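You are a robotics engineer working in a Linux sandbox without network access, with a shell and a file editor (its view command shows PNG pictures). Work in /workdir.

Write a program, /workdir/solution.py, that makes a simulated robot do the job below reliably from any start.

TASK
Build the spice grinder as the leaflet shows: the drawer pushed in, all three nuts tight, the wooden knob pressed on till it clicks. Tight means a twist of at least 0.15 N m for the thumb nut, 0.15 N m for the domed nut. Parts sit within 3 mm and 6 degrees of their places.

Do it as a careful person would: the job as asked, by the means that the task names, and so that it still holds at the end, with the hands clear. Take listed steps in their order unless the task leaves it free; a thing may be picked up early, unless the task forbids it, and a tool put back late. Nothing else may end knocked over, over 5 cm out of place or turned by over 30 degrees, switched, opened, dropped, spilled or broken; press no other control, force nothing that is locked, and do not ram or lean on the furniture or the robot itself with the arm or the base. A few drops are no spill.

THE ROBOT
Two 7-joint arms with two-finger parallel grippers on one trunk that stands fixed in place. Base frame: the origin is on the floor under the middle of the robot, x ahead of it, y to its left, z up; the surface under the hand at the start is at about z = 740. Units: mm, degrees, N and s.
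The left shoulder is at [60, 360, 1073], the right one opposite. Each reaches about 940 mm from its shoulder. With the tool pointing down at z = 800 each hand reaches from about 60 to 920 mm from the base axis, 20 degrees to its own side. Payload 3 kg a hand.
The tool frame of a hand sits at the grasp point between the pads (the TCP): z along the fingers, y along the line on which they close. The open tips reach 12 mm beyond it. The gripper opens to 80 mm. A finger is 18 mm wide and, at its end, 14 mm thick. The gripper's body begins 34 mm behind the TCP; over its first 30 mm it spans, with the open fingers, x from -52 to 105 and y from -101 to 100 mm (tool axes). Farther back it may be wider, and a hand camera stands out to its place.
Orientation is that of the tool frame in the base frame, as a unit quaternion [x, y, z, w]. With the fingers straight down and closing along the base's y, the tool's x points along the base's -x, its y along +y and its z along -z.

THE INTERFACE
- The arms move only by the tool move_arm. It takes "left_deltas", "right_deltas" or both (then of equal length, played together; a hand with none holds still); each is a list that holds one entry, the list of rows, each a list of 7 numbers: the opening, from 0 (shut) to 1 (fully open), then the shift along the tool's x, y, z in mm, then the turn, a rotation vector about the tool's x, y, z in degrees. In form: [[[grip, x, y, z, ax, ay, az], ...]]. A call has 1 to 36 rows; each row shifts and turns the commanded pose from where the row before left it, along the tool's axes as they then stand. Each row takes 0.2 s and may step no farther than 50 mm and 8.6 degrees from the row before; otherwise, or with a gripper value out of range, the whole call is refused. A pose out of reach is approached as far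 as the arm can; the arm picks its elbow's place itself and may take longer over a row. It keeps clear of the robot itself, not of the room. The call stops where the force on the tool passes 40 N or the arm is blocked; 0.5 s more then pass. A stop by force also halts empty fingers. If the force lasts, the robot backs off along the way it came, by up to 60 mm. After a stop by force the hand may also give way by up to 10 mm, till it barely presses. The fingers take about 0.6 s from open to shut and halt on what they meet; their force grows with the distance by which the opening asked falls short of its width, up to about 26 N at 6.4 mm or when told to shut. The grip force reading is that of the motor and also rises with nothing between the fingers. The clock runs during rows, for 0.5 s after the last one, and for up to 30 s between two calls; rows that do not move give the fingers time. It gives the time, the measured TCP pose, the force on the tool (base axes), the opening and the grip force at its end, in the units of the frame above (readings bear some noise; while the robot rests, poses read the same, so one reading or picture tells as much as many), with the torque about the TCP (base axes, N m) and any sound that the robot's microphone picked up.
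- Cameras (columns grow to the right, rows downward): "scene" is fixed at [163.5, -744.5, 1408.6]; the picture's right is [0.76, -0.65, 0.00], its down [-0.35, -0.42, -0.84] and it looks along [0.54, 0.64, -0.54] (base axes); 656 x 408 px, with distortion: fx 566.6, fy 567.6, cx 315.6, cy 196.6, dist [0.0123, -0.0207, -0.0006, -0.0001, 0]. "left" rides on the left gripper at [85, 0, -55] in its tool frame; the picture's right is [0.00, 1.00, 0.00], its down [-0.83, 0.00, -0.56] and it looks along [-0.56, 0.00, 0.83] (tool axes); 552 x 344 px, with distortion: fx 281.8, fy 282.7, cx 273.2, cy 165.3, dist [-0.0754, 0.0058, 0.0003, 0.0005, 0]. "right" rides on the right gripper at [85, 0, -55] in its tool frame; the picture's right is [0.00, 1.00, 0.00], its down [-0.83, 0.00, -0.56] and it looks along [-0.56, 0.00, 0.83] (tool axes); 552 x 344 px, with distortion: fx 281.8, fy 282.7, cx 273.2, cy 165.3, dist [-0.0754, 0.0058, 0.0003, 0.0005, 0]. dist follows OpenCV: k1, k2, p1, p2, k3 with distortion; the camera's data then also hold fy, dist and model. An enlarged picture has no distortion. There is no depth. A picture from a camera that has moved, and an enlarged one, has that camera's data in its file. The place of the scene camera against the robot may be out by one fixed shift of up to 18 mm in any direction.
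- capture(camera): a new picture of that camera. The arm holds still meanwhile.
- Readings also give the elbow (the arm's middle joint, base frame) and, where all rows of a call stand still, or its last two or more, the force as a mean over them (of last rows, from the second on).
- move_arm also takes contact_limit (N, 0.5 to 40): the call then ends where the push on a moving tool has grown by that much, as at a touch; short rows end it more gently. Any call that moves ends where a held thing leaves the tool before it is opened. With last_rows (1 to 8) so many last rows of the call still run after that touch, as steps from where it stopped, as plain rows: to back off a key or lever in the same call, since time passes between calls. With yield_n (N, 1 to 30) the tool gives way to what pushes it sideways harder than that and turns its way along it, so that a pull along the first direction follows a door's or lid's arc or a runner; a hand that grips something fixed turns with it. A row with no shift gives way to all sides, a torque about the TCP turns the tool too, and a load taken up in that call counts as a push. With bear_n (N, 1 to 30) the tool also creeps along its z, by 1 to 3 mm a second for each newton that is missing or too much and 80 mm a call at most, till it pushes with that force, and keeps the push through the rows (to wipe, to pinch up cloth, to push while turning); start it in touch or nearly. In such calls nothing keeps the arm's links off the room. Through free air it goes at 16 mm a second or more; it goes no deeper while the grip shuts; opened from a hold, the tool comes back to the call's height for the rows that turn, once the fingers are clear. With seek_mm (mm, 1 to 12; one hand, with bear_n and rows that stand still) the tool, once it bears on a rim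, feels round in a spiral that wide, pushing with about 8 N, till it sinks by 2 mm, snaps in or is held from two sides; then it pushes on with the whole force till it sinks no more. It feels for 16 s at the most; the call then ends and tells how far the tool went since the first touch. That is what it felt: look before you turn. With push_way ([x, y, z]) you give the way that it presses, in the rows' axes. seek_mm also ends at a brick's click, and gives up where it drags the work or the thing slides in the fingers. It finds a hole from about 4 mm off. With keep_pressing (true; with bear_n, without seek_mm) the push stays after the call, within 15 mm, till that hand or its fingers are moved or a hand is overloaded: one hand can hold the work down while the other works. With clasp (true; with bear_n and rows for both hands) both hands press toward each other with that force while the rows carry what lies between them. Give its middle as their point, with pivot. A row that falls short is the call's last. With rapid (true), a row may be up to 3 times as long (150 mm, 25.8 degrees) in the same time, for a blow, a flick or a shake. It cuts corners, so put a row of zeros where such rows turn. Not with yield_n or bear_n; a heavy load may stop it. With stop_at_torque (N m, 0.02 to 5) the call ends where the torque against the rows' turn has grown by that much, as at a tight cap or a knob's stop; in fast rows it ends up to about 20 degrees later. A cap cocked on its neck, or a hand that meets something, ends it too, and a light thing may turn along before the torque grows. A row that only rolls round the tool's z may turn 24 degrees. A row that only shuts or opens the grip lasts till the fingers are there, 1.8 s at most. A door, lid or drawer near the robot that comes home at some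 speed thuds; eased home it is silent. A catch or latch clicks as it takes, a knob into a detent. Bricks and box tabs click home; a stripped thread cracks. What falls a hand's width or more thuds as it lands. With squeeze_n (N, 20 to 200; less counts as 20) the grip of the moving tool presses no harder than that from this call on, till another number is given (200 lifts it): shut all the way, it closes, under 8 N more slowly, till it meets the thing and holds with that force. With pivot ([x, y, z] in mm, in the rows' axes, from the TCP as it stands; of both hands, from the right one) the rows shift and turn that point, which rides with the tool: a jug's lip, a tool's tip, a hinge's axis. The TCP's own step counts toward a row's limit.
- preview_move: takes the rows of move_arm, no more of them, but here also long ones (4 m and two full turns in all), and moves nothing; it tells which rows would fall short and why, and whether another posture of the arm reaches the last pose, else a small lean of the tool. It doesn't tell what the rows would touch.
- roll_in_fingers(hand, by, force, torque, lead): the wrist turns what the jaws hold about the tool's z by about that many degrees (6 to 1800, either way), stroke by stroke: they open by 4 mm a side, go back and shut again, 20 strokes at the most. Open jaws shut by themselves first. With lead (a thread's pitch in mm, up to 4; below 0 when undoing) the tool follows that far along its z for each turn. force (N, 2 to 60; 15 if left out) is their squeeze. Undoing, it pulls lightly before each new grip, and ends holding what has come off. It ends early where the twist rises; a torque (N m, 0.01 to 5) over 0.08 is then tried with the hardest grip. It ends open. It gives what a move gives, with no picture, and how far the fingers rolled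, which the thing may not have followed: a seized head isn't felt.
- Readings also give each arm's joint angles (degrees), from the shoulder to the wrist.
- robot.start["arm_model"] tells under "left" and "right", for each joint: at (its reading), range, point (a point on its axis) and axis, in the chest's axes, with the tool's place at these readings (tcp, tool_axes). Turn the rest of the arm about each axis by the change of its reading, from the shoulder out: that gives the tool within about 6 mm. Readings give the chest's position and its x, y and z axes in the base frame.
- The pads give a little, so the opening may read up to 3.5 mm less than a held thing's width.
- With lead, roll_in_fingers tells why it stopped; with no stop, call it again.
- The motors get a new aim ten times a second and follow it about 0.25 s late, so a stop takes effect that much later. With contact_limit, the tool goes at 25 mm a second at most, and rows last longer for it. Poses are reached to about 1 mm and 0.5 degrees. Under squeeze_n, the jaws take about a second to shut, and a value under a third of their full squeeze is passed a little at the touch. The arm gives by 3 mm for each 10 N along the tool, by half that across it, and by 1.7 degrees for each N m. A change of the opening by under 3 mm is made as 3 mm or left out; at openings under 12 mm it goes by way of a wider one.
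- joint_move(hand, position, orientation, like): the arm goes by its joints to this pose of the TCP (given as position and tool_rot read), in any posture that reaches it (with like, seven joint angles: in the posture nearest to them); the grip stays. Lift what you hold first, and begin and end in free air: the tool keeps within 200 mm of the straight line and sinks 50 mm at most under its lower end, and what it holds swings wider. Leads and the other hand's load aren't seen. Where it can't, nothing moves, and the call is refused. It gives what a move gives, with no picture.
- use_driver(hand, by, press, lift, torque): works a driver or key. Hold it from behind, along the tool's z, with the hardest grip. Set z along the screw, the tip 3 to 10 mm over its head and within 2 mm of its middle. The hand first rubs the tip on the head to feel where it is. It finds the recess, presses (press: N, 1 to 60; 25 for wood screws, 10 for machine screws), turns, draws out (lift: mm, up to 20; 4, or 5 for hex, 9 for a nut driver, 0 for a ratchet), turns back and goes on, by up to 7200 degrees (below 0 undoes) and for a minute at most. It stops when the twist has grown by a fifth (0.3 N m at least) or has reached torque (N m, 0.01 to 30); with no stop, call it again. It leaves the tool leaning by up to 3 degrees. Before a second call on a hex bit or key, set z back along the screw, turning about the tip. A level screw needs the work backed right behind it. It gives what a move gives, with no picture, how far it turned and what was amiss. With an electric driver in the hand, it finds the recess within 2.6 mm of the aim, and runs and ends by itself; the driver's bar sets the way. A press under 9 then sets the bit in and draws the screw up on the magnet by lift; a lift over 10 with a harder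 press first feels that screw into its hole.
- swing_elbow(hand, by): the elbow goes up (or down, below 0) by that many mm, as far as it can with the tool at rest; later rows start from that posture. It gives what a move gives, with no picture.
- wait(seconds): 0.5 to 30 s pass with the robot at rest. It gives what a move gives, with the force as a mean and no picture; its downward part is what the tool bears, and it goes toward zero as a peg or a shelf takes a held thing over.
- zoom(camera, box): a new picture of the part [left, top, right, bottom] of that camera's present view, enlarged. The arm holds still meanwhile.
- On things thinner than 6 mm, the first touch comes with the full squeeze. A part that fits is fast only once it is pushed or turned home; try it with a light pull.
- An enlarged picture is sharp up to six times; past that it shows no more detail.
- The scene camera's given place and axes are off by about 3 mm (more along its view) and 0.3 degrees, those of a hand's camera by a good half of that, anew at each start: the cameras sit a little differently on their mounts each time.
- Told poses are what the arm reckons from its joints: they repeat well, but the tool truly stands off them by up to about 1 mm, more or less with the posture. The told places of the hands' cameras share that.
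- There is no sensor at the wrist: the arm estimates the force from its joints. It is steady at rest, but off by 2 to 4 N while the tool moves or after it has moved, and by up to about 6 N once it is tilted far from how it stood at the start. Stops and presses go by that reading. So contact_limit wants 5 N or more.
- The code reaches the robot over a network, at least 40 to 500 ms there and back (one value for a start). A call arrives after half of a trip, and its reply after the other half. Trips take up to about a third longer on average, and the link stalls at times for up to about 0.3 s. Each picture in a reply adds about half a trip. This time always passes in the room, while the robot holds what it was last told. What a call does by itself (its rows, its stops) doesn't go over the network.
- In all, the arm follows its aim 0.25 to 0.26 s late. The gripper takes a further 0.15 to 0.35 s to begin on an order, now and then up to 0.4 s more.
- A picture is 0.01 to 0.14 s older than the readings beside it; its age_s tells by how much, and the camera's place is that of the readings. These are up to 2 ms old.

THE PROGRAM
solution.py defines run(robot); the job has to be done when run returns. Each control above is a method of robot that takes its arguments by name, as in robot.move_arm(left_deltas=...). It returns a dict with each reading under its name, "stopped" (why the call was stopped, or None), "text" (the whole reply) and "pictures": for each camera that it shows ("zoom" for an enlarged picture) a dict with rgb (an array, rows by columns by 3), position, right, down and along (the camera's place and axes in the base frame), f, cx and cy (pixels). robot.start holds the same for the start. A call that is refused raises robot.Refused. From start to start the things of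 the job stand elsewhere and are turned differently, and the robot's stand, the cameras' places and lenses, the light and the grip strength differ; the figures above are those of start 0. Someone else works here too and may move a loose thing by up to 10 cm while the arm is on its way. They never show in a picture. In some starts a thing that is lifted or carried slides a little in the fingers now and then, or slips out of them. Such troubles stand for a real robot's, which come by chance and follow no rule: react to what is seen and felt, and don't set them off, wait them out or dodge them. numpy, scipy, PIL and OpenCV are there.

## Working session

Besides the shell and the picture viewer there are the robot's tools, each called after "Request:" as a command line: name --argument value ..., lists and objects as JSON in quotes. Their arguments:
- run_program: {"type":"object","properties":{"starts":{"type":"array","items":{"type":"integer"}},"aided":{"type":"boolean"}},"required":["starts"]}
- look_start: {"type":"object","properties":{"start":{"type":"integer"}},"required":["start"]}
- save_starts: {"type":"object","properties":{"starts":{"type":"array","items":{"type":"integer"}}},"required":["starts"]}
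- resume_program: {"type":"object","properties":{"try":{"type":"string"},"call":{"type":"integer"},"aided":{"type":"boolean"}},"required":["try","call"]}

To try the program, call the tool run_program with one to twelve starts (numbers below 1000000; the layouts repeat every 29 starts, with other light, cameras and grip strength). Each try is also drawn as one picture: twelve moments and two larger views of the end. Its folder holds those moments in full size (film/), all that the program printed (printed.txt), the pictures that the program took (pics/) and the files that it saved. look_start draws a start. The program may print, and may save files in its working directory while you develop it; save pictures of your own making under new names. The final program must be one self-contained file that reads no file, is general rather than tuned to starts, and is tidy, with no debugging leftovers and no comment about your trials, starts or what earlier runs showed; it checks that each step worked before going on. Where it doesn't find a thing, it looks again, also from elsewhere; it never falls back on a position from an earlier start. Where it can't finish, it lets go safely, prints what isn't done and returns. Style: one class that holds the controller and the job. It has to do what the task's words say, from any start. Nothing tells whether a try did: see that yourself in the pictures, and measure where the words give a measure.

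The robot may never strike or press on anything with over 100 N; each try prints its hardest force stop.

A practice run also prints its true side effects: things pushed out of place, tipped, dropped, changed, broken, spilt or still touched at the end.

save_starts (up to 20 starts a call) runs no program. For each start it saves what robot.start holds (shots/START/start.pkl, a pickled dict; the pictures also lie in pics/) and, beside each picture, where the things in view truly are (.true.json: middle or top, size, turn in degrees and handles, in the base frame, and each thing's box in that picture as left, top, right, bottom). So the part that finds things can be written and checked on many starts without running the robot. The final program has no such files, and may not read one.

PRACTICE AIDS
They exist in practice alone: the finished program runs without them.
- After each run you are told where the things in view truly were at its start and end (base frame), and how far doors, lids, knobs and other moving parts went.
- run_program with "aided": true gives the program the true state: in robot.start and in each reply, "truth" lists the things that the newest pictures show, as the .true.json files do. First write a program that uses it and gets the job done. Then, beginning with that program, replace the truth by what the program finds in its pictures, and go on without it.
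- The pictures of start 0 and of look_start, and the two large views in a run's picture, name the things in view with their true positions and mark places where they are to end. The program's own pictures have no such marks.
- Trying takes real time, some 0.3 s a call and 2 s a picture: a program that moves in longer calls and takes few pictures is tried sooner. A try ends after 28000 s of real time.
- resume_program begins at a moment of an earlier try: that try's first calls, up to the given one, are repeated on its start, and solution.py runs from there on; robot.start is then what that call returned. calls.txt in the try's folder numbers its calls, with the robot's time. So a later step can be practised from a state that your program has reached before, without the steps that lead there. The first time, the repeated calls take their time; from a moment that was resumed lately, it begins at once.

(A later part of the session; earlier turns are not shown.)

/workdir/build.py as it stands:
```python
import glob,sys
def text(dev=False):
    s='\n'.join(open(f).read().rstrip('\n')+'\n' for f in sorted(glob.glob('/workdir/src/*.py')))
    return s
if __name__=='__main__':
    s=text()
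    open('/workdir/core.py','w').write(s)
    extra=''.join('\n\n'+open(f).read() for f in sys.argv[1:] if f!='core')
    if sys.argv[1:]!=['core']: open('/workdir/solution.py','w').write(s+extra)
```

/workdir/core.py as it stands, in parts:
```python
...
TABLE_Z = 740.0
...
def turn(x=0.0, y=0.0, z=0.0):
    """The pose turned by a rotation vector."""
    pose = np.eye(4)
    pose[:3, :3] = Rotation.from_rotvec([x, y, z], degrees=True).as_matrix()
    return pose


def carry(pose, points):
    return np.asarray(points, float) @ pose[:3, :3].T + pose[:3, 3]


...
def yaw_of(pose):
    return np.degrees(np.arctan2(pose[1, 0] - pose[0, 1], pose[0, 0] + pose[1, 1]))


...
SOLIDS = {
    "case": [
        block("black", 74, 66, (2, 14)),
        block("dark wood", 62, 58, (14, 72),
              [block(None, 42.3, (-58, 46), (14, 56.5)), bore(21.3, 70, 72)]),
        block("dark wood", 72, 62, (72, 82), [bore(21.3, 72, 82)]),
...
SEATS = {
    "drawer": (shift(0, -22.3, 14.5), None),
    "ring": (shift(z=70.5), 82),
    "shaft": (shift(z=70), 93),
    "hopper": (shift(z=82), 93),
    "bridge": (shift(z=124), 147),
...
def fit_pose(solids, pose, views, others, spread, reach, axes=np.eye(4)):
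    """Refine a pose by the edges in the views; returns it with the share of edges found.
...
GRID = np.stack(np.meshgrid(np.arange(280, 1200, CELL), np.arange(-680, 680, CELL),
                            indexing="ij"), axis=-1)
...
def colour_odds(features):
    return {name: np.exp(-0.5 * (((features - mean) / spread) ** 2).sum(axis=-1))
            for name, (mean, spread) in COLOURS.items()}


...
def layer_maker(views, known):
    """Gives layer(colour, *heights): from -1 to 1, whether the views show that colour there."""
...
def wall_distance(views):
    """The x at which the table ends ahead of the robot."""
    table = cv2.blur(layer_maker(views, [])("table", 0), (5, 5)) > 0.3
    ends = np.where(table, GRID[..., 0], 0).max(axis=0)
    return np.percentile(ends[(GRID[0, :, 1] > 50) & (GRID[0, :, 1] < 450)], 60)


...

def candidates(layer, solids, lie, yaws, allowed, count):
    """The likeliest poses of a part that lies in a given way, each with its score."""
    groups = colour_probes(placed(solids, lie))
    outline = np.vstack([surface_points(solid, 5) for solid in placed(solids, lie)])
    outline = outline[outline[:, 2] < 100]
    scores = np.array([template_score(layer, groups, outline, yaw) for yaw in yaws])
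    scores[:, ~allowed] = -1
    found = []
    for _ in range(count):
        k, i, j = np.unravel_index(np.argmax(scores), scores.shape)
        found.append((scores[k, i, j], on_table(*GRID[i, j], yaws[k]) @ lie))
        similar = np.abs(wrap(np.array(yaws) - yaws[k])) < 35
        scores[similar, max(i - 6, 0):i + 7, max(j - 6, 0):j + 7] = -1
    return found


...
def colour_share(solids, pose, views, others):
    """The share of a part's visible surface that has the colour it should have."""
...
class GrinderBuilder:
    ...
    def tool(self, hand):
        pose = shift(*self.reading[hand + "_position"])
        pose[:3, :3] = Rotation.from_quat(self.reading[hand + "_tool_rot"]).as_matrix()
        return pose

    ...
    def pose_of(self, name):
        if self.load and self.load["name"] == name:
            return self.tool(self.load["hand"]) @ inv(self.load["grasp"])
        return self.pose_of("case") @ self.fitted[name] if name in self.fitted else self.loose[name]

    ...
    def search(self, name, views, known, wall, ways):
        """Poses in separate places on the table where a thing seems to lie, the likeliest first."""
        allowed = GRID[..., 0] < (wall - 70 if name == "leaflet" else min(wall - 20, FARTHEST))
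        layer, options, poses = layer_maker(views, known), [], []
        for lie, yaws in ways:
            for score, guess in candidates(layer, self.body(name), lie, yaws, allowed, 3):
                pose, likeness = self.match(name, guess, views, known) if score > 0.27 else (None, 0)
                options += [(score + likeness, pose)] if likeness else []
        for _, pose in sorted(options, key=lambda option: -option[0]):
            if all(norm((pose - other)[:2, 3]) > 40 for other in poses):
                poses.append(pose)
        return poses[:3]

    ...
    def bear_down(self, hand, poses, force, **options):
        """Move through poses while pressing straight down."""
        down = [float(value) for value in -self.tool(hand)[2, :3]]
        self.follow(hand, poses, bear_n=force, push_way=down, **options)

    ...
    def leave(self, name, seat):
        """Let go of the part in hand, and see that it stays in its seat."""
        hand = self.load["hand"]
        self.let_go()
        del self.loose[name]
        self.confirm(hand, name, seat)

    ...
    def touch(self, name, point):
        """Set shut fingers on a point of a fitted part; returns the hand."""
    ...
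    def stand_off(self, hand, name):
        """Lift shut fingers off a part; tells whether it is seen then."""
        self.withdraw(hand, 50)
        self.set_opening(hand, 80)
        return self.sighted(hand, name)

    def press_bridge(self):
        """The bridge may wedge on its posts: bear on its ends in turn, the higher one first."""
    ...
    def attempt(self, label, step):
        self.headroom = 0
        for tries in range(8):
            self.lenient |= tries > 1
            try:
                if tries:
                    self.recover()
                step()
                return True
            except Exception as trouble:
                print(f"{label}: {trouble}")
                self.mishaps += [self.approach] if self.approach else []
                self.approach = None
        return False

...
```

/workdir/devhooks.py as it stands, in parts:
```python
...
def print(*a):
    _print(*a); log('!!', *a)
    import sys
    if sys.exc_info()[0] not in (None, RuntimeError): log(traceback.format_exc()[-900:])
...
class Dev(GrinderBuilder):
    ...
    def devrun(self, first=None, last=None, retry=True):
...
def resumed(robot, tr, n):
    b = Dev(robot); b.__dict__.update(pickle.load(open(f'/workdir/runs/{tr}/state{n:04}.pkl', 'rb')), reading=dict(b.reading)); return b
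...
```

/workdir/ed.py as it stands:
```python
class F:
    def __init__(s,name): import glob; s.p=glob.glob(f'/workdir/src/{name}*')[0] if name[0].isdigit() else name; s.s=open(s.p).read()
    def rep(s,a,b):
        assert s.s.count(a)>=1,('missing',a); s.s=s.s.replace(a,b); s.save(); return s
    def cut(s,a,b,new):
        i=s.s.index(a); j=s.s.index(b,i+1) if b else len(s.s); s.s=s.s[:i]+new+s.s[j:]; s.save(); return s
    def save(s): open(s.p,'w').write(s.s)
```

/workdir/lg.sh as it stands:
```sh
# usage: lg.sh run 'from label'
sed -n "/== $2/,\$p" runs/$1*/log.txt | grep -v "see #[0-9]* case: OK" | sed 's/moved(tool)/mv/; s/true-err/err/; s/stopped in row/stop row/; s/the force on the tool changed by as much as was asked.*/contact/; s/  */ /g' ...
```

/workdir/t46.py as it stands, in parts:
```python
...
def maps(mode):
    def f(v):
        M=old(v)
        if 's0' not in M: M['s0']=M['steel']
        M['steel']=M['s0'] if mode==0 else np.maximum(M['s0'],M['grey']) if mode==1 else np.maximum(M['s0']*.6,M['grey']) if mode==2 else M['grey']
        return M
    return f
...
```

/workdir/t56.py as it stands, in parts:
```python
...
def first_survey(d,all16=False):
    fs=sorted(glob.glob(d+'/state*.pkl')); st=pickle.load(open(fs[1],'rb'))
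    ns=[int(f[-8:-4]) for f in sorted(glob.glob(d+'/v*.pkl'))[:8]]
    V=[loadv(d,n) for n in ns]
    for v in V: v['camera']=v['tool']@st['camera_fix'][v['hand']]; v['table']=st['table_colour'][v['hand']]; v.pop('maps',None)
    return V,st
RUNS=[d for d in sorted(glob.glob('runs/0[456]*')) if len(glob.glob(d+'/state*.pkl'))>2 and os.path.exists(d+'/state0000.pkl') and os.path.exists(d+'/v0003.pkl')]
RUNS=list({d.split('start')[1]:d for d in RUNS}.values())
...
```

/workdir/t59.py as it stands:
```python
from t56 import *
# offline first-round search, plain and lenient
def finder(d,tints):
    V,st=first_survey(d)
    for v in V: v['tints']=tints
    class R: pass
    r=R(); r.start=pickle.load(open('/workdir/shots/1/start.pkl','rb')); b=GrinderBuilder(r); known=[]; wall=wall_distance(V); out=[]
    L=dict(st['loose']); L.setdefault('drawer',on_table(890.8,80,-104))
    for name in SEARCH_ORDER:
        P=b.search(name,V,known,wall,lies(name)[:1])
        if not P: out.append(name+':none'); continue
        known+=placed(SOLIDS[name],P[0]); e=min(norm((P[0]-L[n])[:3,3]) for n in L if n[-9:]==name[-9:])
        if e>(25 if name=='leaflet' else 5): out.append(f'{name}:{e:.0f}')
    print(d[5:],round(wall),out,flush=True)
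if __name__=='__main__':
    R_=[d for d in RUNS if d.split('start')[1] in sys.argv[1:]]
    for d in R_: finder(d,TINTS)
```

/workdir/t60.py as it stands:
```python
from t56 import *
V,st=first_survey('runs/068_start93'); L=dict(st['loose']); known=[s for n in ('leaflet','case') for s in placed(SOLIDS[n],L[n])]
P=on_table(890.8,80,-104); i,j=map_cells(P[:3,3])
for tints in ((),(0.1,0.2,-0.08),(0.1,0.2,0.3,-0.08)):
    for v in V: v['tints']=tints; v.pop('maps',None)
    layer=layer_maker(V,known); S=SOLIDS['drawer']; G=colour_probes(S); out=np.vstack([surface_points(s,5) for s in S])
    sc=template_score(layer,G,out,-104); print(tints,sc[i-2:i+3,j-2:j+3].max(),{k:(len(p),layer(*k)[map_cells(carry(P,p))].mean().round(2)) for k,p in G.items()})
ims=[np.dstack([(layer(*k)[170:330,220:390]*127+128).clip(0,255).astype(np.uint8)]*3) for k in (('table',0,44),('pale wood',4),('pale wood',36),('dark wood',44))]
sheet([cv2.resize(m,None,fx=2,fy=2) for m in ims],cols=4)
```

View /workdir/m1.png

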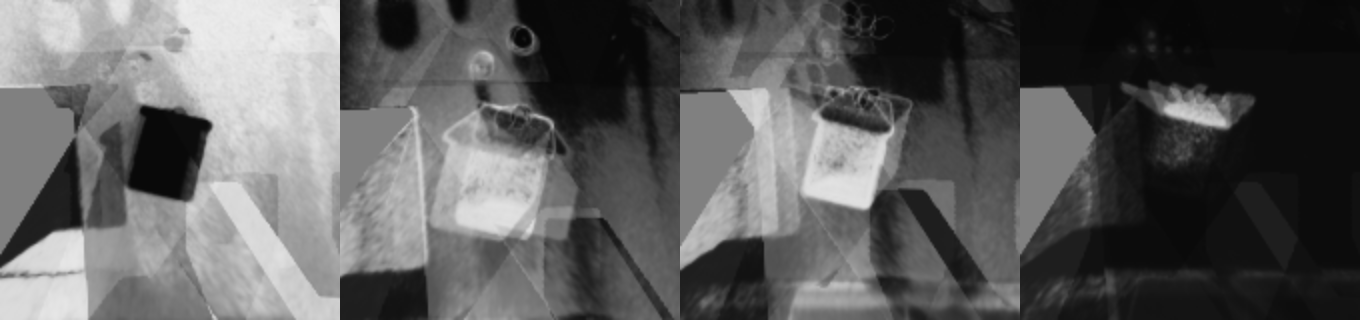

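```bash
cd /workdir && cat > /tmp/e.py <<'EOF'
from ed import F
f=F('40')
f.cut('''        for tint in view["tints"]:''','''        maps["paper"]''','').rep('''        view["maps"] = {name''','''        tinted = [colour_odds(features - (0, tint, -tint)) for tint in view["tints"]]
        table = np.max([each["table"] for each in [odds, *tinted]], axis=0)
        for odds in [dict(each, table=table) for each in tinted]:
            total = sum(odds.values()) + 0.01
            maps.update({name: np.maximum(maps[name], value / total) for name, value in odds.items()})
        view["maps"] = {name''')
f=F('70')
f.cut('    def press_bridge','    def reach_round','''    def press_bridge(self):
        """The bridge may wedge on its posts: bear on its ends in turn, the higher one first."""
        seat, bridge, felt = SEATS["bridge"][0], self.fitted["bridge"], []
        for side in np.array([1, -1] * 3) * (1 if bridge[2, 0] > 0 else -1):
            seen = carry(self.fitted["bridge"], [(-60, 0, 0), (60, 0, 0)])[:, 2].max()
            if seen < seat[2, 3] + 2 or len(felt) > 1 and max(felt[-2:]) < seat[2, 3] + 1.5:
                self.fitted["bridge"] = seat
                return
            hand = self.touch("bridge", (38 * side, 0, 8))
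            self.bear_down(hand, [self.tool(hand)] * 6, 12)
            felt.append(self.tool(hand)[2, 3] - TABLE_Z - 20)
            self.stand_off(hand, "bridge")
        if abs(self.fitted["bridge"][2, 3] - seat[2, 3]) > 2.5:
            raise RuntimeError("the bridge does not come down")
        self.fitted["bridge"] = seat

''').cut('''        for angles in (range(0, 50, 2)''','''    def tighten_domed_nut''','''        for _ in range(3):
            for angles in (range(0, 50, 2), range(48, -50, -2), range(-48, 1, 2)):
                start = self.tool(hand) @ turn(z=-angles[0])
                self.bear_down(hand, [start @ turn(z=angle) for angle in angles], 5)
            if self.pose_of("crank")[2, 3] < goal[2, 3] + 3.5:
                return self.leave("crank", seat)
        raise RuntimeError("the crank does not sink over the square")

''')
EOF
python /tmp/e.py; python -c "import dv"; python t60.py | cut -c1-30; time (OMP_NUM_THREADS=1 python t59.py 93 18 66 41 63 70 & OMP_NUM_THREADS=1 python t59.py 0 48 102 75 46 5; wait); grep -h -A30 "== crank" runs/06[068]*/log.txt | awk '/== crank/{on=1; printf "\n"} /== domed|== RECO/{on=0} on&&/contact_limit.: 6|bear_n/{split($0,a,"p\\["); split(a[2],b,"[],]"); printf "%s%s ", ($0~/bear_n/?"b":"t"), b[3]}' | tr -d ' ' | sed 's/b/ /g' | paste - - -
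```

```text
() -0.1827217 {('pale wood', 3
(0.1, 0.2, -0.08) 0.5307226 {(
(0.1, 0.2, 0.3, -0.08) 0.55397
041_start0 1110 ['collar:none']
041_start18 1110 []
044_start5 1110 []
046_start41 1108 []
050_start46 1162 []
050_start63 1108 []
050_start48 1110 []
060_start66 1160 []
060_start75 1162 []
060_start70 1110 []
066_start102 1155 []
068_start93 1108 ['leaflet:159', 'drawer:none']
	t912.6 907.8 903.7 903.6 903.6	t912.8 913.0 905.4 905.2 905.1
t913.5 904.4 904.5 904.5 904.5	t905.2 905.0 905.0 905.0 905.0	t911.6 911.8 904.4 904.2 904.2
t904.1 903.9 903.8 903.9 903.9	t904.2 904.2 904.2 904.1 904.1	t913.1 904.2 904.2 904.2 904.2
t769.5t913.5 908.9 904.5 904.6 904.6	t760.2t913.9 912.3 912.5 912.7 905.0	t770.9t913.3 904.4 904.4 904.4 904.4
t912.6 905.9 903.9 904.1 904.0		t913.4 904.5 904.6 904.8 904.8
t904.2 904.1 904.1 904.3 904.2	t911.9 912.1 904.7 904.7 904.8	t913.4 912.9 904.7 904.7 904.6
t913.9 906.9 904.8 904.9 904.8	t765.9t911.5 904.3 904.2 904.1 904.3	t905.1 904.9 904.8 904.6 904.6
t764.6t912.1 905.1 904.8 905.0 904.9	t911.1 911.1 903.6 903.6 903.7	t770.5t913.0 909.9 904.1 903.9 903.9
t759.7t912.8 911.4 911.3 911.7 904.4	t912.9 905.2 904.2 904.2 904.2	t913.0 913.0 911.8 912.1 908.0
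t913.2 904.9 904.8 904.9 904.9	t912.9 903.9 904.0 903.9 903.9	t904.1 903.8 903.8 903.8 903.8
t913.0 904.7 904.7 904.7 904.5	t911.1 911.3 903.7 903.7 903.7	
real	2m30.084s
user	4m50.364s
sys	0m1.624s
```

```bash
cd /workdir && cat > t61.py <<'EOF'
from t56 import *
for d in RUNS[int(sys.argv[1])::2]:
    V,st=first_survey(d); L=st['loose']['leaflet']; o=[]
    for tints in ((),):
        for v in V: v['tints']=tints; v.pop('maps',None)
        wall=wall_distance(V); layer=layer_maker(V,[]); S=SOLIDS['leaflet']
        for s,G in candidates(layer,S,np.eye(4),range(-114,-65,3),GRID[...,0]<wall-70,3):
            P,e=fit_pose(S,G,V,[],(3,3,1,.5,.5,4),8); c=colour_share(S,P,V,[]); o.append(f"[{s:.2f} e{e:.2f} c{c:.2f} d{norm((P-L)[:2,3]):.0f}]")
    print(d[9:],round(wall),L[:2,3].round(),round(yaw_of(L)),*o,flush=True)
EOF
(OMP_NUM_THREADS=1 python t61.py 0 > d1.txt & OMP_NUM_THREADS=1 python t61.py 1 > d2.txt; wait); cat d1.txt d2.txt | sort -k6.2 | head -12;  grep start93 d1.txt d2.txt; cat d1.txt d2.txt | grep -c " d[0-9][0-9][0-9]"
```

```text
start34 1100 [ 944. -281.] -74 [0.44 e0.48 c0.90 d17] [0.44 e0.78 c0.94 d0] [0.43 e0.46 c0.85 d37]
start92 1102 [ 944. -284.] -75 [0.44 e0.51 c0.92 d13] [0.43 e0.50 c0.87 d33] [0.43 e0.81 c0.95 d0]
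start5 1102 [ 947. -288.] -75 [0.44 e0.52 c0.92 d13] [0.43 e0.47 c0.87 d37] [0.41 e0.68 c0.95 d0]
start63 1098 [ 942. -287.] -76 [0.43 e0.36 c0.89 d19] [0.43 e0.64 c0.91 d0] [0.42 e0.34 c0.84 d39]
start48 1102 [ 942. -401.] -82 [0.41 e0.46 c0.88 d36] [0.41 e0.46 c0.92 d17] [0.40 e0.59 c0.87 d0]
start19 1100 [ 946. -391.] -83 [0.42 e0.48 c0.86 d25] [0.42 e0.54 c0.91 d0] [0.41 e0.47 c0.83 d41]
start93 1090 [ 952. -246.] -87 [0.37 e0.67 c0.94 d0] [0.35 e0.31 c0.86 d176] [0.34 e0.26 c0.84 d197]
start64 1100 [ 955. -240.] -87 [0.46 e0.65 c0.94 d0] [0.43 e0.38 c0.90 d24] [0.43 e0.41 c0.80 d168]
start67 1105 [ 996. -285.] -88 [0.42 e0.62 c0.95 d0] [0.40 e0.32 c0.89 d22] [0.38 e0.11 c0.50 d298]
start43 1098 [ 983. -167.] -88 [0.43 e0.67 c0.96 d0] [0.39 e0.28 c0.88 d14] [0.38 e0.19 c0.74 d103]
start101 1100 [ 983. -167.] -88 [0.44 e0.63 c0.95 d0] [0.40 e0.40 c0.93 d19] [0.40 e0.15 c0.73 d117]
start61 1100 [ 967. -311.] -89 [0.36 e0.57 c0.92 d10] [0.35 e0.51 c0.89 d28] [0.34 e0.74 c0.95 d0]
d1.txt:start93 1090 [ 952. -246.] -87 [0.37 e0.67 c0.94 d0] [0.35 e0.31 c0.86 d176] [0.34 e0.26 c0.84 d197]
17
```

```bash
cd /workdir && cat > /tmp/e.py <<'EOF'
from ed import F
F('60').rep('''        layer, options, poses = layer_maker(views, known), [], []
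''','''        layer, options, poses = layer_maker(views, known), [], []
        count = 12 if name == "leaflet" else 6 if self.lenient else 3
''').rep("lie, yaws, allowed, 3):","lie, yaws, allowed, count):")
F('70').rep("self.lenient |= tries > 1","self.lenient = tries % 4 > 1")
F('t59.py').rep("known=[]; wall","b.lenient=bool(tints); known=[]; wall")
EOF
python /tmp/e.py; python -c "import dv";  time (OMP_NUM_THREADS=1 python t59.py 93 18 & OMP_NUM_THREADS=1 python t59.py 0 61; wait); python build.py devhooks.py
```

```text
041_start0 1110 ['collar:none']
041_start18 1110 []
050_start61 1164 []
068_start93 1108 []
real	1m5.367s
user	2m5.747s
sys	0m1.040s
```

```bash
cd /workdir && cat > e1.py <<'EOF'
def run(robot):
    b=resumed(robot,'068_start101',261); b.devrun('first thumb nut','run down')
EOF
python build.py devhooks.py e1.py
```

```text
(no output)
```

Request:
resume_program --try "068_start101" --call 261 --aided true

```text
start 101: the program ran to its end; ended at 666 s after 76 calls; force stops 0; side effects: none; picture: runs/069_start101/film.png
truly, at the start (base frame, mm): spice grinder case middle [752.0, 54.0, 813.0], turned 100.0 degrees; grinder drawer middle [468.0, 102.0, 762.0], turned 90.0 degrees; grinding ring middle [817.0, 211.0, 751.0], turned 161.0 degrees; cone shaft middle [713.0, 338.0, 791.0], turned -103.0 degrees; copper hopper middle [529.0, 266.0, 761.0], turned 36.0 degrees; iron bridge middle [804.0, -164.0, 754.0], turned -107.0 degrees; white bushing middle [810.0, 280.0, 747.0], turned 114.0 degrees; notched collar middle [544.0, -318.0, 744.0], turned 140.0 degrees; red crank middle [606.0, -140.0, 752.0], turned 5.0 degrees; thumb nut middle [606.0, 152.0, 747.0], turned -24.0 degrees; thumb nut middle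 [584.0, 25.0, 747.0], turned -113.0 degrees; domed nut middle [563.0, -58.0, 749.0], turned -141.0 degrees; wooden knob middle [594.0, -217.0, 754.0], turned 74.0 degrees; grinder parts rest middle [778.0, -156.0, 745.0], turned -107.0 degrees
truly, at the end (base frame, mm): spice grinder case middle [710.0, -10.0, 813.0], turned -138.0 degrees; grinder drawer middle [695.0, 6.0, 776.0], turned -138.0 degrees; grinding ring middle [709.0, -10.0, 821.0], turned 156.0 degrees; cone shaft middle [709.0, -9.0, 861.0], turned -105.0 degrees; copper hopper middle [709.0, -9.0, 843.0], turned 33.0 degrees; iron bridge middle [710.0, -10.0, 868.0], turned -138.0 degrees; notched collar middle [544.0, -318.0, 744.0], turned 140.0 degrees; red crank middle [606.0, -140.0, 752.0], turned 5.0 degrees; thumb nut middle [666.0, -50.0, 880.0], turned -124.0 degrees; thumb nut middle [459.0, -101.0, 747.0], turned -113.0 degrees; domed nut middle [563.0, -58.0, 749.0], turned -141.0 degrees; wooden knob middle [594.0, -217.0, 754.0], turned 74.0 degrees; grinder parts rest middle [778.0, -156.0, 745.0], turned -107.0 degrees; leaflet middle [983.0, -165.0, 873.0], turned -88.0 degrees
```

```bash
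cd /workdir && sh lg.sh 069_start101 "first thumb" 160 | grep -v "see \|survey" | head -24; python build.py devhooks.py; rm -rf src_v7; cp -r src src_v7
```

```text
== first thumb nut (call 261, 434 s, real 139)
 push left [709.44 -9.97 740. ] y-137.49 t0.00 (np.float64(-47.48651092749657), array([ -0., -32., -0.]))
 #265 448s l {'by': 17.484039159570784} p[605.7, 103.3, 814.4] F[-0.4, -3.1, 1.9] gap 79.9 
 #270 455s l {'contact_limit': 10} p[621.1, 84.6, 775.3] F[-0.6, -2.1, 0.8] gap 79.9 
 #274 461s l {'contact_limit': 30} p[657.2, 48.7, 774.1] F[-7.0, 5.0, 1.6] gap 79.9 
 #279 471s l {'by': 11.155533295921487} p[452.9, 514.0, 1123.3] F[-0.1, -2.0, 0.6] gap 79.9 
 pick first thumb nut left at [622. 76. 755.] heading -45 lean [0. 0. 0.]
 #304 507s l {'contact_limit': 10} p[623.2, 77.3, 755.4] F[0.5, -3.0, 0.5] gap 40.0 
 gap 22.9
 #320 528s l {'contact_limit': 6} p[665.4, -50.7, 893.6] F[0.2, -1.7, 1.0] gap 22.6 stop row 6 (left hand): contact
 sighted first thumb nut True [ 59.92 -0.36 139. ] y-135.00 t0.05
== run down (call 324, 531 s, real 189)
 sighted first thumb nut True [ 59.55 0.31 138.72] y-135.00 t0.18
 #329 538s l {'contact_limit': 10} p[666.0, -50.7, 896.2] F[0.9, -1.4, 0.8] gap 35.5 
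 #332 603s l {'by': 1800, 'force': 15, 'torque': 0.2, 'lead': 1.0} p[665.8, -51.2, 894.3] F[0.2, -2.6, 0.9] gap 35.9 fingers rolled: 1140.0 | strokes: 7
 #333 662s l {'by': 804.0000000000002, 'force': 15, 'torque': 0.2, 'lead': 1.0} p[665.3, -50.8, 893.5] F[1.1, -1.4, 1.4] gap 34.8 fingers rolled: 804.0 | stroke
 sighted first thumb nut True [ 60.24 0.16 132.79] y-135.00 t0.32
== end (call 336, 664 s, real 262)
AUDIT drawe [0.4, 0.4, -1.0] t0 y0; ring [0.7, -0.7, -0.5] t0; shaft [0.1, -1.4, -0.5] t0; hoppe [0.1, -1.4, 0.0] t0; bridg [0.0, 0.0, 0.0] t0; colla [329.5, 11
```

Request:
run_program --starts '[93,118,119,120,121,123,124,125,126,127,128,129]' --aided true

```text
start 93: the program ran to its end; ended at 1915 s after 884 calls; force stops 1, the hardest at 40 N; side effects: none; picture: runs/070_start93/film.png
truly, at the start (base frame, mm): spice grinder case middle [526.0, 133.0, 813.0], turned 178.0 degrees; grinder drawer middle [889.0, 80.0, 762.0], turned -104.0 degrees; grinding ring middle [675.0, -63.0, 751.0], turned 136.0 degrees; cone shaft middle [722.0, 243.0, 791.0], turned -69.0 degrees; copper hopper middle [593.0, 352.0, 761.0], turned 9.0 degrees; iron bridge middle [775.0, -215.0, 754.0], turned -102.0 degrees; white bushing middle [782.0, 47.0, 747.0], turned -52.0 degrees; notched collar middle [590.0, -6.0, 744.0], turned -31.0 degrees; red crank middle [574.0, -164.0, 752.0], turned 55.0 degrees; thumb nut middle [603.0, -420.0, 747.0], turned -163.0 degrees; thumb nut middle [749.0, 98.0, 747.0], turned -175.0 degrees; domed nut middle [671.0, 16.0, 749.0], turned 79.0 degrees; wooden knob middle [638.0, -344.0, 754.0], turned 14.0 degrees; grinder parts rest middle [748.0, -209.0, 745.0], turned -102.0 degrees
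truly, at the end (base frame, mm): spice grinder case middle [555.0, 70.0, 813.0], turned -133.0 degrees; grinder drawer middle [539.0, 85.0, 776.0], turned -133.0 degrees; grinding ring middle [554.0, 70.0, 821.0], turned 137.0 degrees; cone shaft middle [554.0, 70.0, 861.0], turned 38.0 degrees; copper hopper middle [555.0, 70.0, 843.0], turned 11.0 degrees; iron bridge middle [554.0, 71.0, 868.0], turned -133.0 degrees; notched collar middle [554.0, 70.0, 885.0], turned -110.0 degrees; red crank middle [525.0, 38.0, 903.0], turned -133.0 degrees; thumb nut middle [514.0, 27.0, 879.0], turned 150.0 degrees; thumb nut middle [596.0, 114.0, 879.0], turned 79.0 degrees; domed nut middle [554.0, 70.0, 909.0], turned 47.0 degrees; wooden knob middle [494.0, 5.0, 918.0], turned 28.0 degrees
find: not found: drawer
find: not found: drawer
case: the case was held up on its way
first thumb nut: the first thumb nut slipped out of the fingers

start 118: the program ran to its end; ended at 1720 s after 734 calls; force stops 0; side effects: none; picture: runs/070_start118/film.png
truly, at the start (base frame, mm): spice grinder case middle [669.0, 47.0, 813.0], turned -88.0 degrees; grinder drawer middle [835.0, 28.0, 762.0], turned -154.0 degrees; grinding ring middle [683.0, 218.0, 751.0], turned 140.0 degrees; cone shaft middle [776.0, 317.0, 791.0], turned -78.0 degrees; copper hopper middle [643.0, 406.0, 761.0], turned -63.0 degrees; iron bridge middle [758.0, -156.0, 754.0], turned -98.0 degrees; white bushing middle [442.0, 148.0, 747.0], turned -54.0 degrees; notched collar middle [514.0, -270.0, 744.0], turned -155.0 degrees; red crank middle [407.0, -100.0, 752.0], turned 118.0 degrees; thumb nut middle [486.0, 8.0, 747.0], turned 109.0 degrees; thumb nut middle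 [490.0, 91.0, 747.0], turned 153.0 degrees; domed nut middle [542.0, -12.0, 749.0], turned 172.0 degrees; wooden knob middle [599.0, -81.0, 754.0], turned -130.0 degrees; grinder parts rest middle [730.0, -152.0, 745.0], turned -98.0 degrees
truly, at the end (base frame, mm): spice grinder case middle [668.0, 47.0, 813.0], turned -88.0 degrees; grinder drawer middle [646.0, 46.0, 776.0], turned -88.0 degrees; grinding ring middle [668.0, 47.0, 821.0], turned 158.0 degrees; cone shaft middle [668.0, 46.0, 861.0], turned 84.0 degrees; copper hopper middle [669.0, 47.0, 843.0], turned -91.0 degrees; iron bridge middle [668.0, 47.0, 868.0], turned -88.0 degrees; notched collar middle [668.0, 46.0, 885.0], turned -145.0 degrees; red crank middle [670.0, 3.0, 903.0], turned -87.0 degrees; thumb nut middle [666.0, 107.0, 879.0], turned -97.0 degrees; thumb nut middle [671.0, -13.0, 879.0], turned 77.0 degrees; domed nut middle [668.0, 46.0, 909.0], turned -133.0 degrees; wooden knob middle [672.0, -42.0, 918.0], turned -134.0 degrees

start 119: the program ran to its end; ended at 1313 s after 637 calls; force stops 0; side effects: none; picture: runs/070_start119/film.png
truly, at the start (base frame, mm): spice grinder case middle [743.0, -95.0, 813.0], turned -15.0 degrees; grinder drawer middle [527.0, 96.0, 762.0], turned 97.0 degrees; grinding ring middle [817.0, 58.0, 751.0], turned -45.0 degrees; cone shaft middle [768.0, 184.0, 791.0], turned -70.0 degrees; copper hopper middle [491.0, 254.0, 761.0], turned -151.0 degrees; iron bridge middle [746.0, -309.0, 754.0], turned -94.0 degrees; white bushing middle [523.0, -98.0, 747.0], turned 58.0 degrees; notched collar middle [506.0, -355.0, 744.0], turned -166.0 degrees; red crank middle [481.0, -3.0, 752.0], turned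 -170.0 degrees; thumb nut middle [564.0, -229.0, 747.0], turned 87.0 degrees; thumb nut middle [569.0, -46.0, 747.0], turned -72.0 degrees; domed nut middle [691.0, -219.0, 749.0], turned 96.0 degrees; wooden knob middle [584.0, -295.0, 754.0], turned -51.0 degrees; grinder parts rest middle [718.0, -307.0, 745.0], turned -94.0 degrees
truly, at the end (base frame, mm): spice grinder case middle [701.0, -39.0, 813.0], turned -162.0 degrees; grinder drawer middle [694.0, -18.0, 776.0], turned -162.0 degrees; grinding ring middle [700.0, -39.0, 821.0], turned -43.0 degrees; cone shaft middle [700.0, -40.0, 861.0], turned 9.0 degrees; copper hopper middle [701.0, -39.0, 843.0], turned -149.0 degrees; iron bridge middle [701.0, -39.0, 868.0], turned -163.0 degrees; white bushing middle [700.0, -39.0, 874.0], turned 93.0 degrees; notched collar middle [700.0, -39.0, 886.0], turned -147.0 degrees; red crank middle [659.0, -53.0, 903.0], turned -162.0 degrees; thumb nut middle [644.0, -57.0, 879.0], turned 173.0 degrees; thumb nut middle [758.0, -21.0, 879.0], turned 168.0 degrees; domed nut middle [700.0, -40.0, 909.0], turned 29.0 degrees; wooden knob middle [616.0, -67.0, 918.0], turned -115.0 degrees

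start 120: the program ran to its end; ended at 1370 s after 676 calls; force stops 0; side effects: none; picture: runs/070_start120/film.png
truly, at the start (base frame, mm): spice grinder case middle [828.0, 62.0, 813.0], turned -23.0 degrees; grinder drawer middle [602.0, 101.0, 762.0], turned -106.0 degrees; grinding ring middle [766.0, -79.0, 751.0], turned 175.0 degrees; cone shaft middle [783.0, 221.0, 791.0], turned -101.0 degrees; copper hopper middle [660.0, 252.0, 761.0], turned -158.0 degrees; iron bridge middle [733.0, -284.0, 754.0], turned -110.0 degrees; white bushing middle [445.0, 95.0, 747.0], turned 152.0 degrees; notched collar middle [560.0, -285.0, 744.0], turned -103.0 degrees; red crank middle [621.0, -462.0, 752.0], turned 129.0 degrees; thumb nut middle [514.0, -140.0, 747.0], turned 179.0 degrees; thumb nut middle [732.0, -174.0, 747.0], turned 62.0 degrees; domed nut middle [563.0, -48.0, 749.0], turned -19.0 degrees; wooden knob middle [447.0, -191.0, 754.0], turned -63.0 degrees; grinder parts rest middle [707.0, -275.0, 745.0], turned -110.0 degrees
truly, at the end (base frame, mm): spice grinder case middle [688.0, 61.0, 813.0], turned -87.0 degrees; grinder drawer middle [666.0, 60.0, 776.0], turned -87.0 degrees; grinding ring middle [688.0, 60.0, 821.0], turned 151.0 degrees; cone shaft middle [688.0, 59.0, 861.0], turned -96.0 degrees; copper hopper middle [688.0, 61.0, 843.0], turned 175.0 degrees; iron bridge middle [688.0, 60.0, 868.0], turned -87.0 degrees; white bushing middle [688.0, 60.0, 873.0], turned 78.0 degrees; notched collar middle [688.0, 60.0, 885.0], turned -111.0 degrees; red crank middle [690.0, 16.0, 903.0], turned -87.0 degrees; thumb nut middle [684.0, 121.0, 879.0], turned 158.0 degrees; thumb nut middle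 [691.0, 1.0, 879.0], turned 170.0 degrees; domed nut middle [688.0, 59.0, 909.0], turned -43.0 degrees; wooden knob middle [692.0, -29.0, 918.0], turned -86.0 degrees

start 121: the program ran to its end; ended at 1673 s after 801 calls; force stops 0; side effects: none; picture: runs/070_start121/film.png
truly, at the start (base frame, mm): spice grinder case middle [454.0, 95.0, 813.0], turned 7.0 degrees; grinder drawer middle [708.0, 167.0, 762.0], turned -71.0 degrees; grinding ring middle [679.0, -9.0, 751.0], turned 70.0 degrees; cone shaft middle [847.0, 282.0, 791.0], turned -86.0 degrees; copper hopper middle [572.0, 435.0, 761.0], turned 156.0 degrees; iron bridge middle [740.0, -136.0, 754.0], turned -81.0 degrees; white bushing middle [504.0, -167.0, 747.0], turned 141.0 degrees; notched collar middle [600.0, -30.0, 744.0], turned -132.0 degrees; red crank middle [463.0, -61.0, 752.0], turned -158.0 degrees; thumb nut middle [766.0, -15.0, 747.0], turned -141.0 degrees; thumb nut middle [739.0, -284.0, 747.0], turned -145.0 degrees; domed nut middle [585.0, -123.0, 749.0], turned 70.0 degrees; wooden knob middle [670.0, -254.0, 754.0], turned -31.0 degrees; grinder parts rest middle [712.0, -140.0, 745.0], turned -81.0 degrees; leaflet middle [944.0, -284.0, 873.0], turned -75.0 degrees
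truly, at the end (base frame, mm): spice grinder case middle [560.0, 101.0, 813.0], turned -57.0 degrees; grinder drawer middle [542.0, 88.0, 776.0], turned -57.0 degrees; grinding ring middle [561.0, 100.0, 821.0], turned 45.0 degrees; cone shaft middle [561.0, 100.0, 861.0], turned -66.0 degrees; copper hopper middle [561.0, 100.0, 843.0], turned 157.0 degrees; iron bridge middle [560.0, 101.0, 868.0], turned 123.0 degrees; notched collar middle [561.0, 100.0, 885.0], turned 114.0 degrees; red crank middle [584.0, 64.0, 903.0], turned -57.0 degrees; thumb nut middle [528.0, 151.0, 879.0], turned 70.0 degrees; thumb nut middle [593.0, 50.0, 879.0], turned -158.0 degrees; domed nut middle [561.0, 100.0, 909.0], turned 76.0 degrees; wooden knob middle [608.0, 26.0, 918.0], turned -59.0 degrees
drawer: the drawer slipped out of the fingers
first thumb nut: the first thumb nut slipped out of the fingers
first thumb nut: the first thumb nut slipped out of the fingers

start 123: the program ran to its end; ended at 1490 s after 718 calls; force stops 0; side effects: none; picture: runs/070_start123/film.png
truly, at the start (base frame, mm): spice grinder case middle [783.0, 105.0, 813.0], turned 9.0 degrees; grinder drawer middle [655.0, 288.0, 762.0], turned -91.0 degrees; grinding ring middle [752.0, 500.0, 751.0], turned -45.0 degrees; cone shaft middle [897.0, 236.0, 791.0], turned -101.0 degrees; copper hopper middle [495.0, 338.0, 761.0], turned -167.0 degrees; iron bridge middle [821.0, -128.0, 754.0], turned -98.0 degrees; white bushing middle [647.0, 128.0, 747.0], turned -52.0 degrees; notched collar middle [689.0, -29.0, 744.0], turned 72.0 degrees; red crank middle [500.0, 117.0, 752.0], turned 153.0 degrees; thumb nut middle [700.0, -293.0, 747.0], turned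 36.0 degrees; thumb nut middle [616.0, -169.0, 747.0], turned 90.0 degrees; domed nut middle [664.0, 67.0, 749.0], turned -151.0 degrees; wooden knob middle [617.0, -57.0, 754.0], turned 54.0 degrees; grinder parts rest middle [793.0, -124.0, 745.0], turned -98.0 degrees
truly, at the end (base frame, mm): spice grinder case middle [663.0, 98.0, 813.0], turned -72.0 degrees; grinder drawer middle [642.0, 90.0, 776.0], turned -72.0 degrees; grinding ring middle [663.0, 97.0, 821.0], turned -72.0 degrees; cone shaft middle [663.0, 96.0, 861.0], turned -81.0 degrees; copper hopper middle [662.0, 97.0, 843.0], turned 180.0 degrees; iron bridge middle [663.0, 98.0, 868.0], turned -72.0 degrees; notched collar middle [663.0, 97.0, 885.0], turned -13.0 degrees; red crank middle [677.0, 55.0, 903.0], turned -72.0 degrees; thumb nut middle [644.0, 155.0, 879.0], turned -105.0 degrees; thumb nut middle [681.0, 41.0, 879.0], turned 78.0 degrees; domed nut middle [663.0, 96.0, 909.0], turned 107.0 degrees; wooden knob middle [691.0, 13.0, 918.0], turned -92.0 degrees
case: the bushing is not where it was

start 124: the program ran to its end; ended at 1482 s after 732 calls; force stops 0; side effects: none; picture: runs/070_start124/film.png
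truly, at the start (base frame, mm): spice grinder case middle [755.0, 59.0, 813.0], turned -1.0 degrees; grinder drawer middle [560.0, 97.0, 762.0], turned 123.0 degrees; grinding ring middle [881.0, 346.0, 751.0], turned -97.0 degrees; cone shaft middle [719.0, 261.0, 791.0], turned -112.0 degrees; copper hopper middle [573.0, 299.0, 761.0], turned 141.0 degrees; iron bridge middle [772.0, -236.0, 754.0], turned -107.0 degrees; white bushing middle [710.0, -73.0, 747.0], turned -55.0 degrees; notched collar middle [508.0, -149.0, 744.0], turned -40.0 degrees; red crank middle [432.0, -196.0, 752.0], turned -99.0 degrees; thumb nut middle [791.0, -85.0, 747.0], turned -144.0 degrees; thumb nut middle [598.0, -85.0, 747.0], turned -130.0 degrees; domed nut middle [893.0, -108.0, 749.0], turned -51.0 degrees; wooden knob middle [642.0, -218.0, 754.0], turned 114.0 degrees; grinder parts rest middle [745.0, -227.0, 745.0], turned -107.0 degrees
truly, at the end (base frame, mm): spice grinder case middle [620.0, 40.0, 813.0], turned -99.0 degrees; grinder drawer middle [598.0, 43.0, 776.0], turned -99.0 degrees; grinding ring middle [621.0, 40.0, 821.0], turned -48.0 degrees; cone shaft middle [621.0, 39.0, 861.0], turned -107.0 degrees; copper hopper middle [620.0, 40.0, 843.0], turned 160.0 degrees; iron bridge middle [621.0, 40.0, 868.0], turned -99.0 degrees; notched collar middle [620.0, 39.0, 886.0], turned -30.0 degrees; red crank middle [614.0, -4.0, 903.0], turned -98.0 degrees; thumb nut middle [611.0, -20.0, 879.0], turned -3.0 degrees; thumb nut middle [629.0, 99.0, 879.0], turned 119.0 degrees; domed nut middle [620.0, 38.0, 909.0], turned -136.0 degrees; wooden knob middle [608.0, -49.0, 917.0], turned 8.0 degrees
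case: the bushing slipped out of the fingers

start 125: the program ran to its end; ended at 1754 s after 893 calls; force stops 1, the hardest at 40 N; side effects: none; picture: runs/070_start125/film.png
truly, at the start (base frame, mm): spice grinder case middle [888.0, 46.0, 813.0], turned 59.0 degrees; grinder drawer middle [694.0, 4.0, 762.0], turned -4.0 degrees; grinding ring middle [452.0, -6.0, 751.0], turned -169.0 degrees; cone shaft middle [738.0, 270.0, 791.0], turned -72.0 degrees; copper hopper middle [511.0, 257.0, 761.0], turned 42.0 degrees; iron bridge middle [749.0, -258.0, 754.0], turned -83.0 degrees; white bushing middle [816.0, -286.0, 747.0], turned 31.0 degrees; notched collar middle [672.0, -137.0, 744.0], turned -76.0 degrees; red crank middle [768.0, -128.0, 752.0], turned 35.0 degrees; thumb nut middle [652.0, -391.0, 747.0], turned 119.0 degrees; thumb nut middle [610.0, -112.0, 747.0], turned 163.0 degrees; domed nut middle [850.0, -201.0, 749.0], turned -9.0 degrees; wooden knob middle [474.0, -307.0, 754.0], turned -170.0 degrees; grinder parts rest middle [721.0, -261.0, 745.0], turned -83.0 degrees
truly, at the end (base frame, mm): spice grinder case middle [661.0, 20.0, 813.0], turned 17.0 degrees; grinder drawer middle [667.0, -1.0, 776.0], turned 17.0 degrees; grinding ring middle [661.0, 20.0, 821.0], turned 164.0 degrees; cone shaft middle [662.0, 20.0, 861.0], turned -171.0 degrees; copper hopper middle [661.0, 18.0, 843.0], turned 43.0 degrees; iron bridge middle [660.0, 20.0, 868.0], turned 17.0 degrees; notched collar middle [662.0, 20.0, 885.0], turned 149.0 degrees; red crank middle [703.0, 33.0, 903.0], turned 18.0 degrees; thumb nut middle [603.0, 2.0, 879.0], turned 13.0 degrees; thumb nut middle [718.0, 37.0,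 879.0], turned 131.0 degrees; domed nut middle [662.0, 20.0, 909.0], turned 152.0 degrees; wooden knob middle [746.0, 47.0, 917.0], turned -71.0 degrees
case: the drawer slipped out of the fingers
drawer: the drawer slipped out of the fingers
collar: the collar slipped out of the fingers
knob: the knob slipped out of the fingers

start 126: the program ran to its end; ended at 1850 s after 798 calls; force stops 1, the hardest at 40 N; side effects: none; picture: runs/070_start126/film.png
truly, at the start (base frame, mm): spice grinder case middle [661.0, -20.0, 813.0], turned 76.0 degrees; grinder drawer middle [512.0, 222.0, 762.0], turned 19.0 degrees; grinding ring middle [794.0, -32.0, 751.0], turned -107.0 degrees; cone shaft middle [694.0, 117.0, 791.0], turned -75.0 degrees; copper hopper middle [681.0, 301.0, 761.0], turned 91.0 degrees; iron bridge middle [736.0, -300.0, 754.0], turned -90.0 degrees; white bushing middle [674.0, -219.0, 747.0], turned -160.0 degrees; notched collar middle [578.0, -158.0, 744.0], turned -107.0 degrees; red crank middle [548.0, -239.0, 752.0], turned 0.0 degrees; thumb nut middle [517.0, 78.0, 747.0], turned -150.0 degrees; thumb nut middle [676.0, -146.0, 747.0], turned 56.0 degrees; domed nut middle [819.0, -242.0, 749.0], turned 24.0 degrees; wooden knob middle [612.0, -300.0, 754.0], turned 149.0 degrees; grinder parts rest middle [708.0, -300.0, 745.0], turned -90.0 degrees; leaflet middle [968.0, -250.0, 873.0], turned -95.0 degrees
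truly, at the end (base frame, mm): spice grinder case middle [619.0, 3.0, 813.0], turned -18.0 degrees; grinder drawer middle [613.0, -18.0, 776.0], turned -18.0 degrees; grinding ring middle [620.0, 2.0, 821.0], turned 150.0 degrees; cone shaft middle [621.0, 2.0, 861.0], turned 152.0 degrees; copper hopper middle [619.0, 3.0, 843.0], turned 86.0 degrees; iron bridge middle [619.0, 3.0, 868.0], turned 162.0 degrees; white bushing middle [620.0, 2.0, 874.0], turned -123.0 degrees; notched collar middle [620.0, 2.0, 885.0], turned -123.0 degrees; red crank middle [662.0, -12.0, 903.0], turned -19.0 degrees; thumb nut middle [677.0, -16.0, 879.0], turned 178.0 degrees; thumb nut middle [562.0, 21.0, 879.0], turned -156.0 degrees; domed nut middle [621.0, 2.0, 909.0], turned 161.0 degrees; wooden knob middle [704.0, -26.0, 918.0], turned 116.0 degrees
drawer: the drawer slipped out of the fingers
ring: the ring slipped out of the fingers
hopper: the hopper is not where it was

start 127: the program ran to its end; ended at 1558 s after 664 calls; force stops 0; side effects: none; picture: runs/070_start127/film.png
truly, at the start (base frame, mm): spice grinder case middle [805.0, 92.0, 813.0], turned -116.0 degrees; grinder drawer middle [627.0, 282.0, 762.0], turned -124.0 degrees; grinding ring middle [839.0, 391.0, 751.0], turned 144.0 degrees; cone shaft middle [841.0, 294.0, 791.0], turned -82.0 degrees; copper hopper middle [633.0, 440.0, 761.0], turned -174.0 degrees; iron bridge middle [846.0, -194.0, 754.0], turned -86.0 degrees; white bushing middle [670.0, 40.0, 747.0], turned 47.0 degrees; notched collar middle [529.0, -130.0, 744.0], turned 117.0 degrees; red crank middle [694.0, -132.0, 752.0], turned 113.0 degrees; thumb nut middle [660.0, -293.0, 747.0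], turned -58.0 degrees; thumb nut middle [627.0, 121.0, 747.0], turned 143.0 degrees; domed nut middle [555.0, -67.0, 749.0], turned 46.0 degrees; wooden knob middle [405.0, -192.0, 754.0], turned -116.0 degrees; grinder parts rest middle [818.0, -195.0, 745.0], turned -86.0 degrees
truly, at the end (base frame, mm): spice grinder case middle [627.0, 42.0, 813.0], turned -120.0 degrees; grinder drawer middle [608.0, 53.0, 776.0], turned -120.0 degrees; grinding ring middle [626.0, 41.0, 821.0], turned -166.0 degrees; cone shaft middle [626.0, 41.0, 861.0], turned 52.0 degrees; copper hopper middle [626.0, 42.0, 843.0], turned -174.0 degrees; iron bridge middle [627.0, 42.0, 868.0], turned 60.0 degrees; notched collar middle [626.0, 41.0, 885.0], turned 122.0 degrees; red crank middle [605.0, 3.0, 903.0], turned -119.0 degrees; thumb nut middle [656.0, 94.0, 879.0], turned -114.0 degrees; thumb nut middle [597.0, -11.0, 879.0], turned -172.0 degrees; domed nut middle [626.0, 41.0, 909.0], turned 106.0 degrees; wooden knob middle [584.0, -36.0, 918.0], turned -27.0 degrees

start 128: the program ran to its end; ended at 1750 s after 912 calls; force stops 1, the hardest at 40 N; side effects: none; picture: runs/070_start128/film.png
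truly, at the start (base frame, mm): spice grinder case middle [531.0, 252.0, 813.0], turned 107.0 degrees; grinder drawer middle [529.0, 40.0, 762.0], turned 83.0 degrees; grinding ring middle [883.0, 272.0, 751.0], turned 74.0 degrees; cone shaft middle [662.0, 292.0, 791.0], turned -120.0 degrees; copper hopper middle [731.0, 426.0, 761.0], turned 87.0 degrees; iron bridge middle [747.0, -207.0, 754.0], turned -95.0 degrees; white bushing middle [556.0, -212.0, 747.0], turned 145.0 degrees; notched collar middle [776.0, -55.0, 744.0], turned -95.0 degrees; red crank middle [651.0, -268.0, 752.0], turned -85.0 degrees; thumb nut middle [549.0, -126.0, 747.0], turned 33.0 degrees; thumb nut middle [811.0, -185.0, 747.0], turned -127.0 degrees; domed nut middle [457.0, -209.0, 749.0], turned -44.0 degrees; wooden knob middle [550.0, -66.0, 754.0], turned -29.0 degrees; grinder parts rest middle [719.0, -205.0, 745.0], turned -95.0 degrees; leaflet middle [954.0, -195.0, 873.0], turned -91.0 degrees
truly, at the end (base frame, mm): spice grinder case middle [608.0, 63.0, 813.0], turned -152.0 degrees; grinder drawer middle [598.0, 83.0, 776.0], turned -152.0 degrees; grinding ring middle [607.0, 63.0, 821.0], turned -31.0 degrees; cone shaft middle [607.0, 63.0, 861.0], turned 20.0 degrees; copper hopper middle [608.0, 65.0, 843.0], turned 85.0 degrees; iron bridge middle [608.0, 64.0, 868.0], turned -152.0 degrees; notched collar middle [606.0, 64.0, 885.0], turned -84.0 degrees; red crank middle [569.0, 42.0, 903.0], turned -151.0 degrees; thumb nut middle [555.0, 35.0, 879.0], turned 99.0 degrees; thumb nut middle [661.0, 92.0, 879.0], turned 140.0 degrees; domed nut middle [607.0, 63.0, 909.0], turned -61.0 degrees; wooden knob middle [530.0, 20.0, 918.0], turned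 -100.0 degrees
case: the case was held up on its way
push: the drawer is not home
domed nut: the domed nut slipped out of the fingers
domed nut: the domed nut slipped out of the fingers

start 129: the program ran to its end; ended at 1444 s after 672 calls; force stops 0; side effects: none; picture: runs/070_start129/film.png
truly, at the start (base frame, mm): spice grinder case middle [616.0, -75.0, 813.0], turned 169.0 degrees; grinder drawer middle [516.0, 100.0, 762.0], turned 90.0 degrees; grinding ring middle [877.0, -95.0, 751.0], turned 125.0 degrees; cone shaft middle [746.0, 124.0, 791.0], turned -64.0 degrees; copper hopper middle [587.0, 280.0, 761.0], turned -129.0 degrees; iron bridge middle [663.0, -273.0, 754.0], turned -70.0 degrees; white bushing middle [436.0, -241.0, 747.0], turned -129.0 degrees; notched collar middle [455.0, -82.0, 744.0], turned -65.0 degrees; red crank middle [682.0, -463.0, 752.0], turned 77.0 degrees; thumb nut middle [763.0, -101.0, 747.0], turned 150.0 degrees; thumb nut middle [452.0, -442.0, 747.0], turned -172.0 degrees; domed nut middle [482.0, -148.0, 749.0], turned -130.0 degrees; wooden knob middle [743.0, -196.0, 754.0], turned 25.0 degrees; grinder parts rest middle [637.0, -282.0, 745.0], turned -70.0 degrees
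truly, at the end (base frame, mm): spice grinder case middle [600.0, -41.0, 813.0], turned -166.0 degrees; grinder drawer middle [595.0, -20.0, 776.0], turned -166.0 degrees; grinding ring middle [599.0, -41.0, 821.0], turned -86.0 degrees; cone shaft middle [599.0, -41.0, 861.0], turned 6.0 degrees; copper hopper middle [600.0, -41.0, 843.0], turned -130.0 degrees; iron bridge middle [600.0, -40.0, 868.0], turned 14.0 degrees; white bushing middle [599.0, -41.0, 873.0], turned -121.0 degrees; notched collar middle [599.0, -41.0, 885.0], turned -68.0 degrees; red crank middle [557.0, -52.0, 903.0], turned -165.0 degrees; thumb nut middle [542.0, -56.0, 879.0], turned -168.0 degrees; thumb nut middle [658.0, -26.0, 879.0], turned 74.0 degrees; domed nut middle [598.0, -41.0, 909.0], turned -120.0 degrees; wooden knob middle [513.0, -64.0, 918.0], turned -90.0 degrees
```

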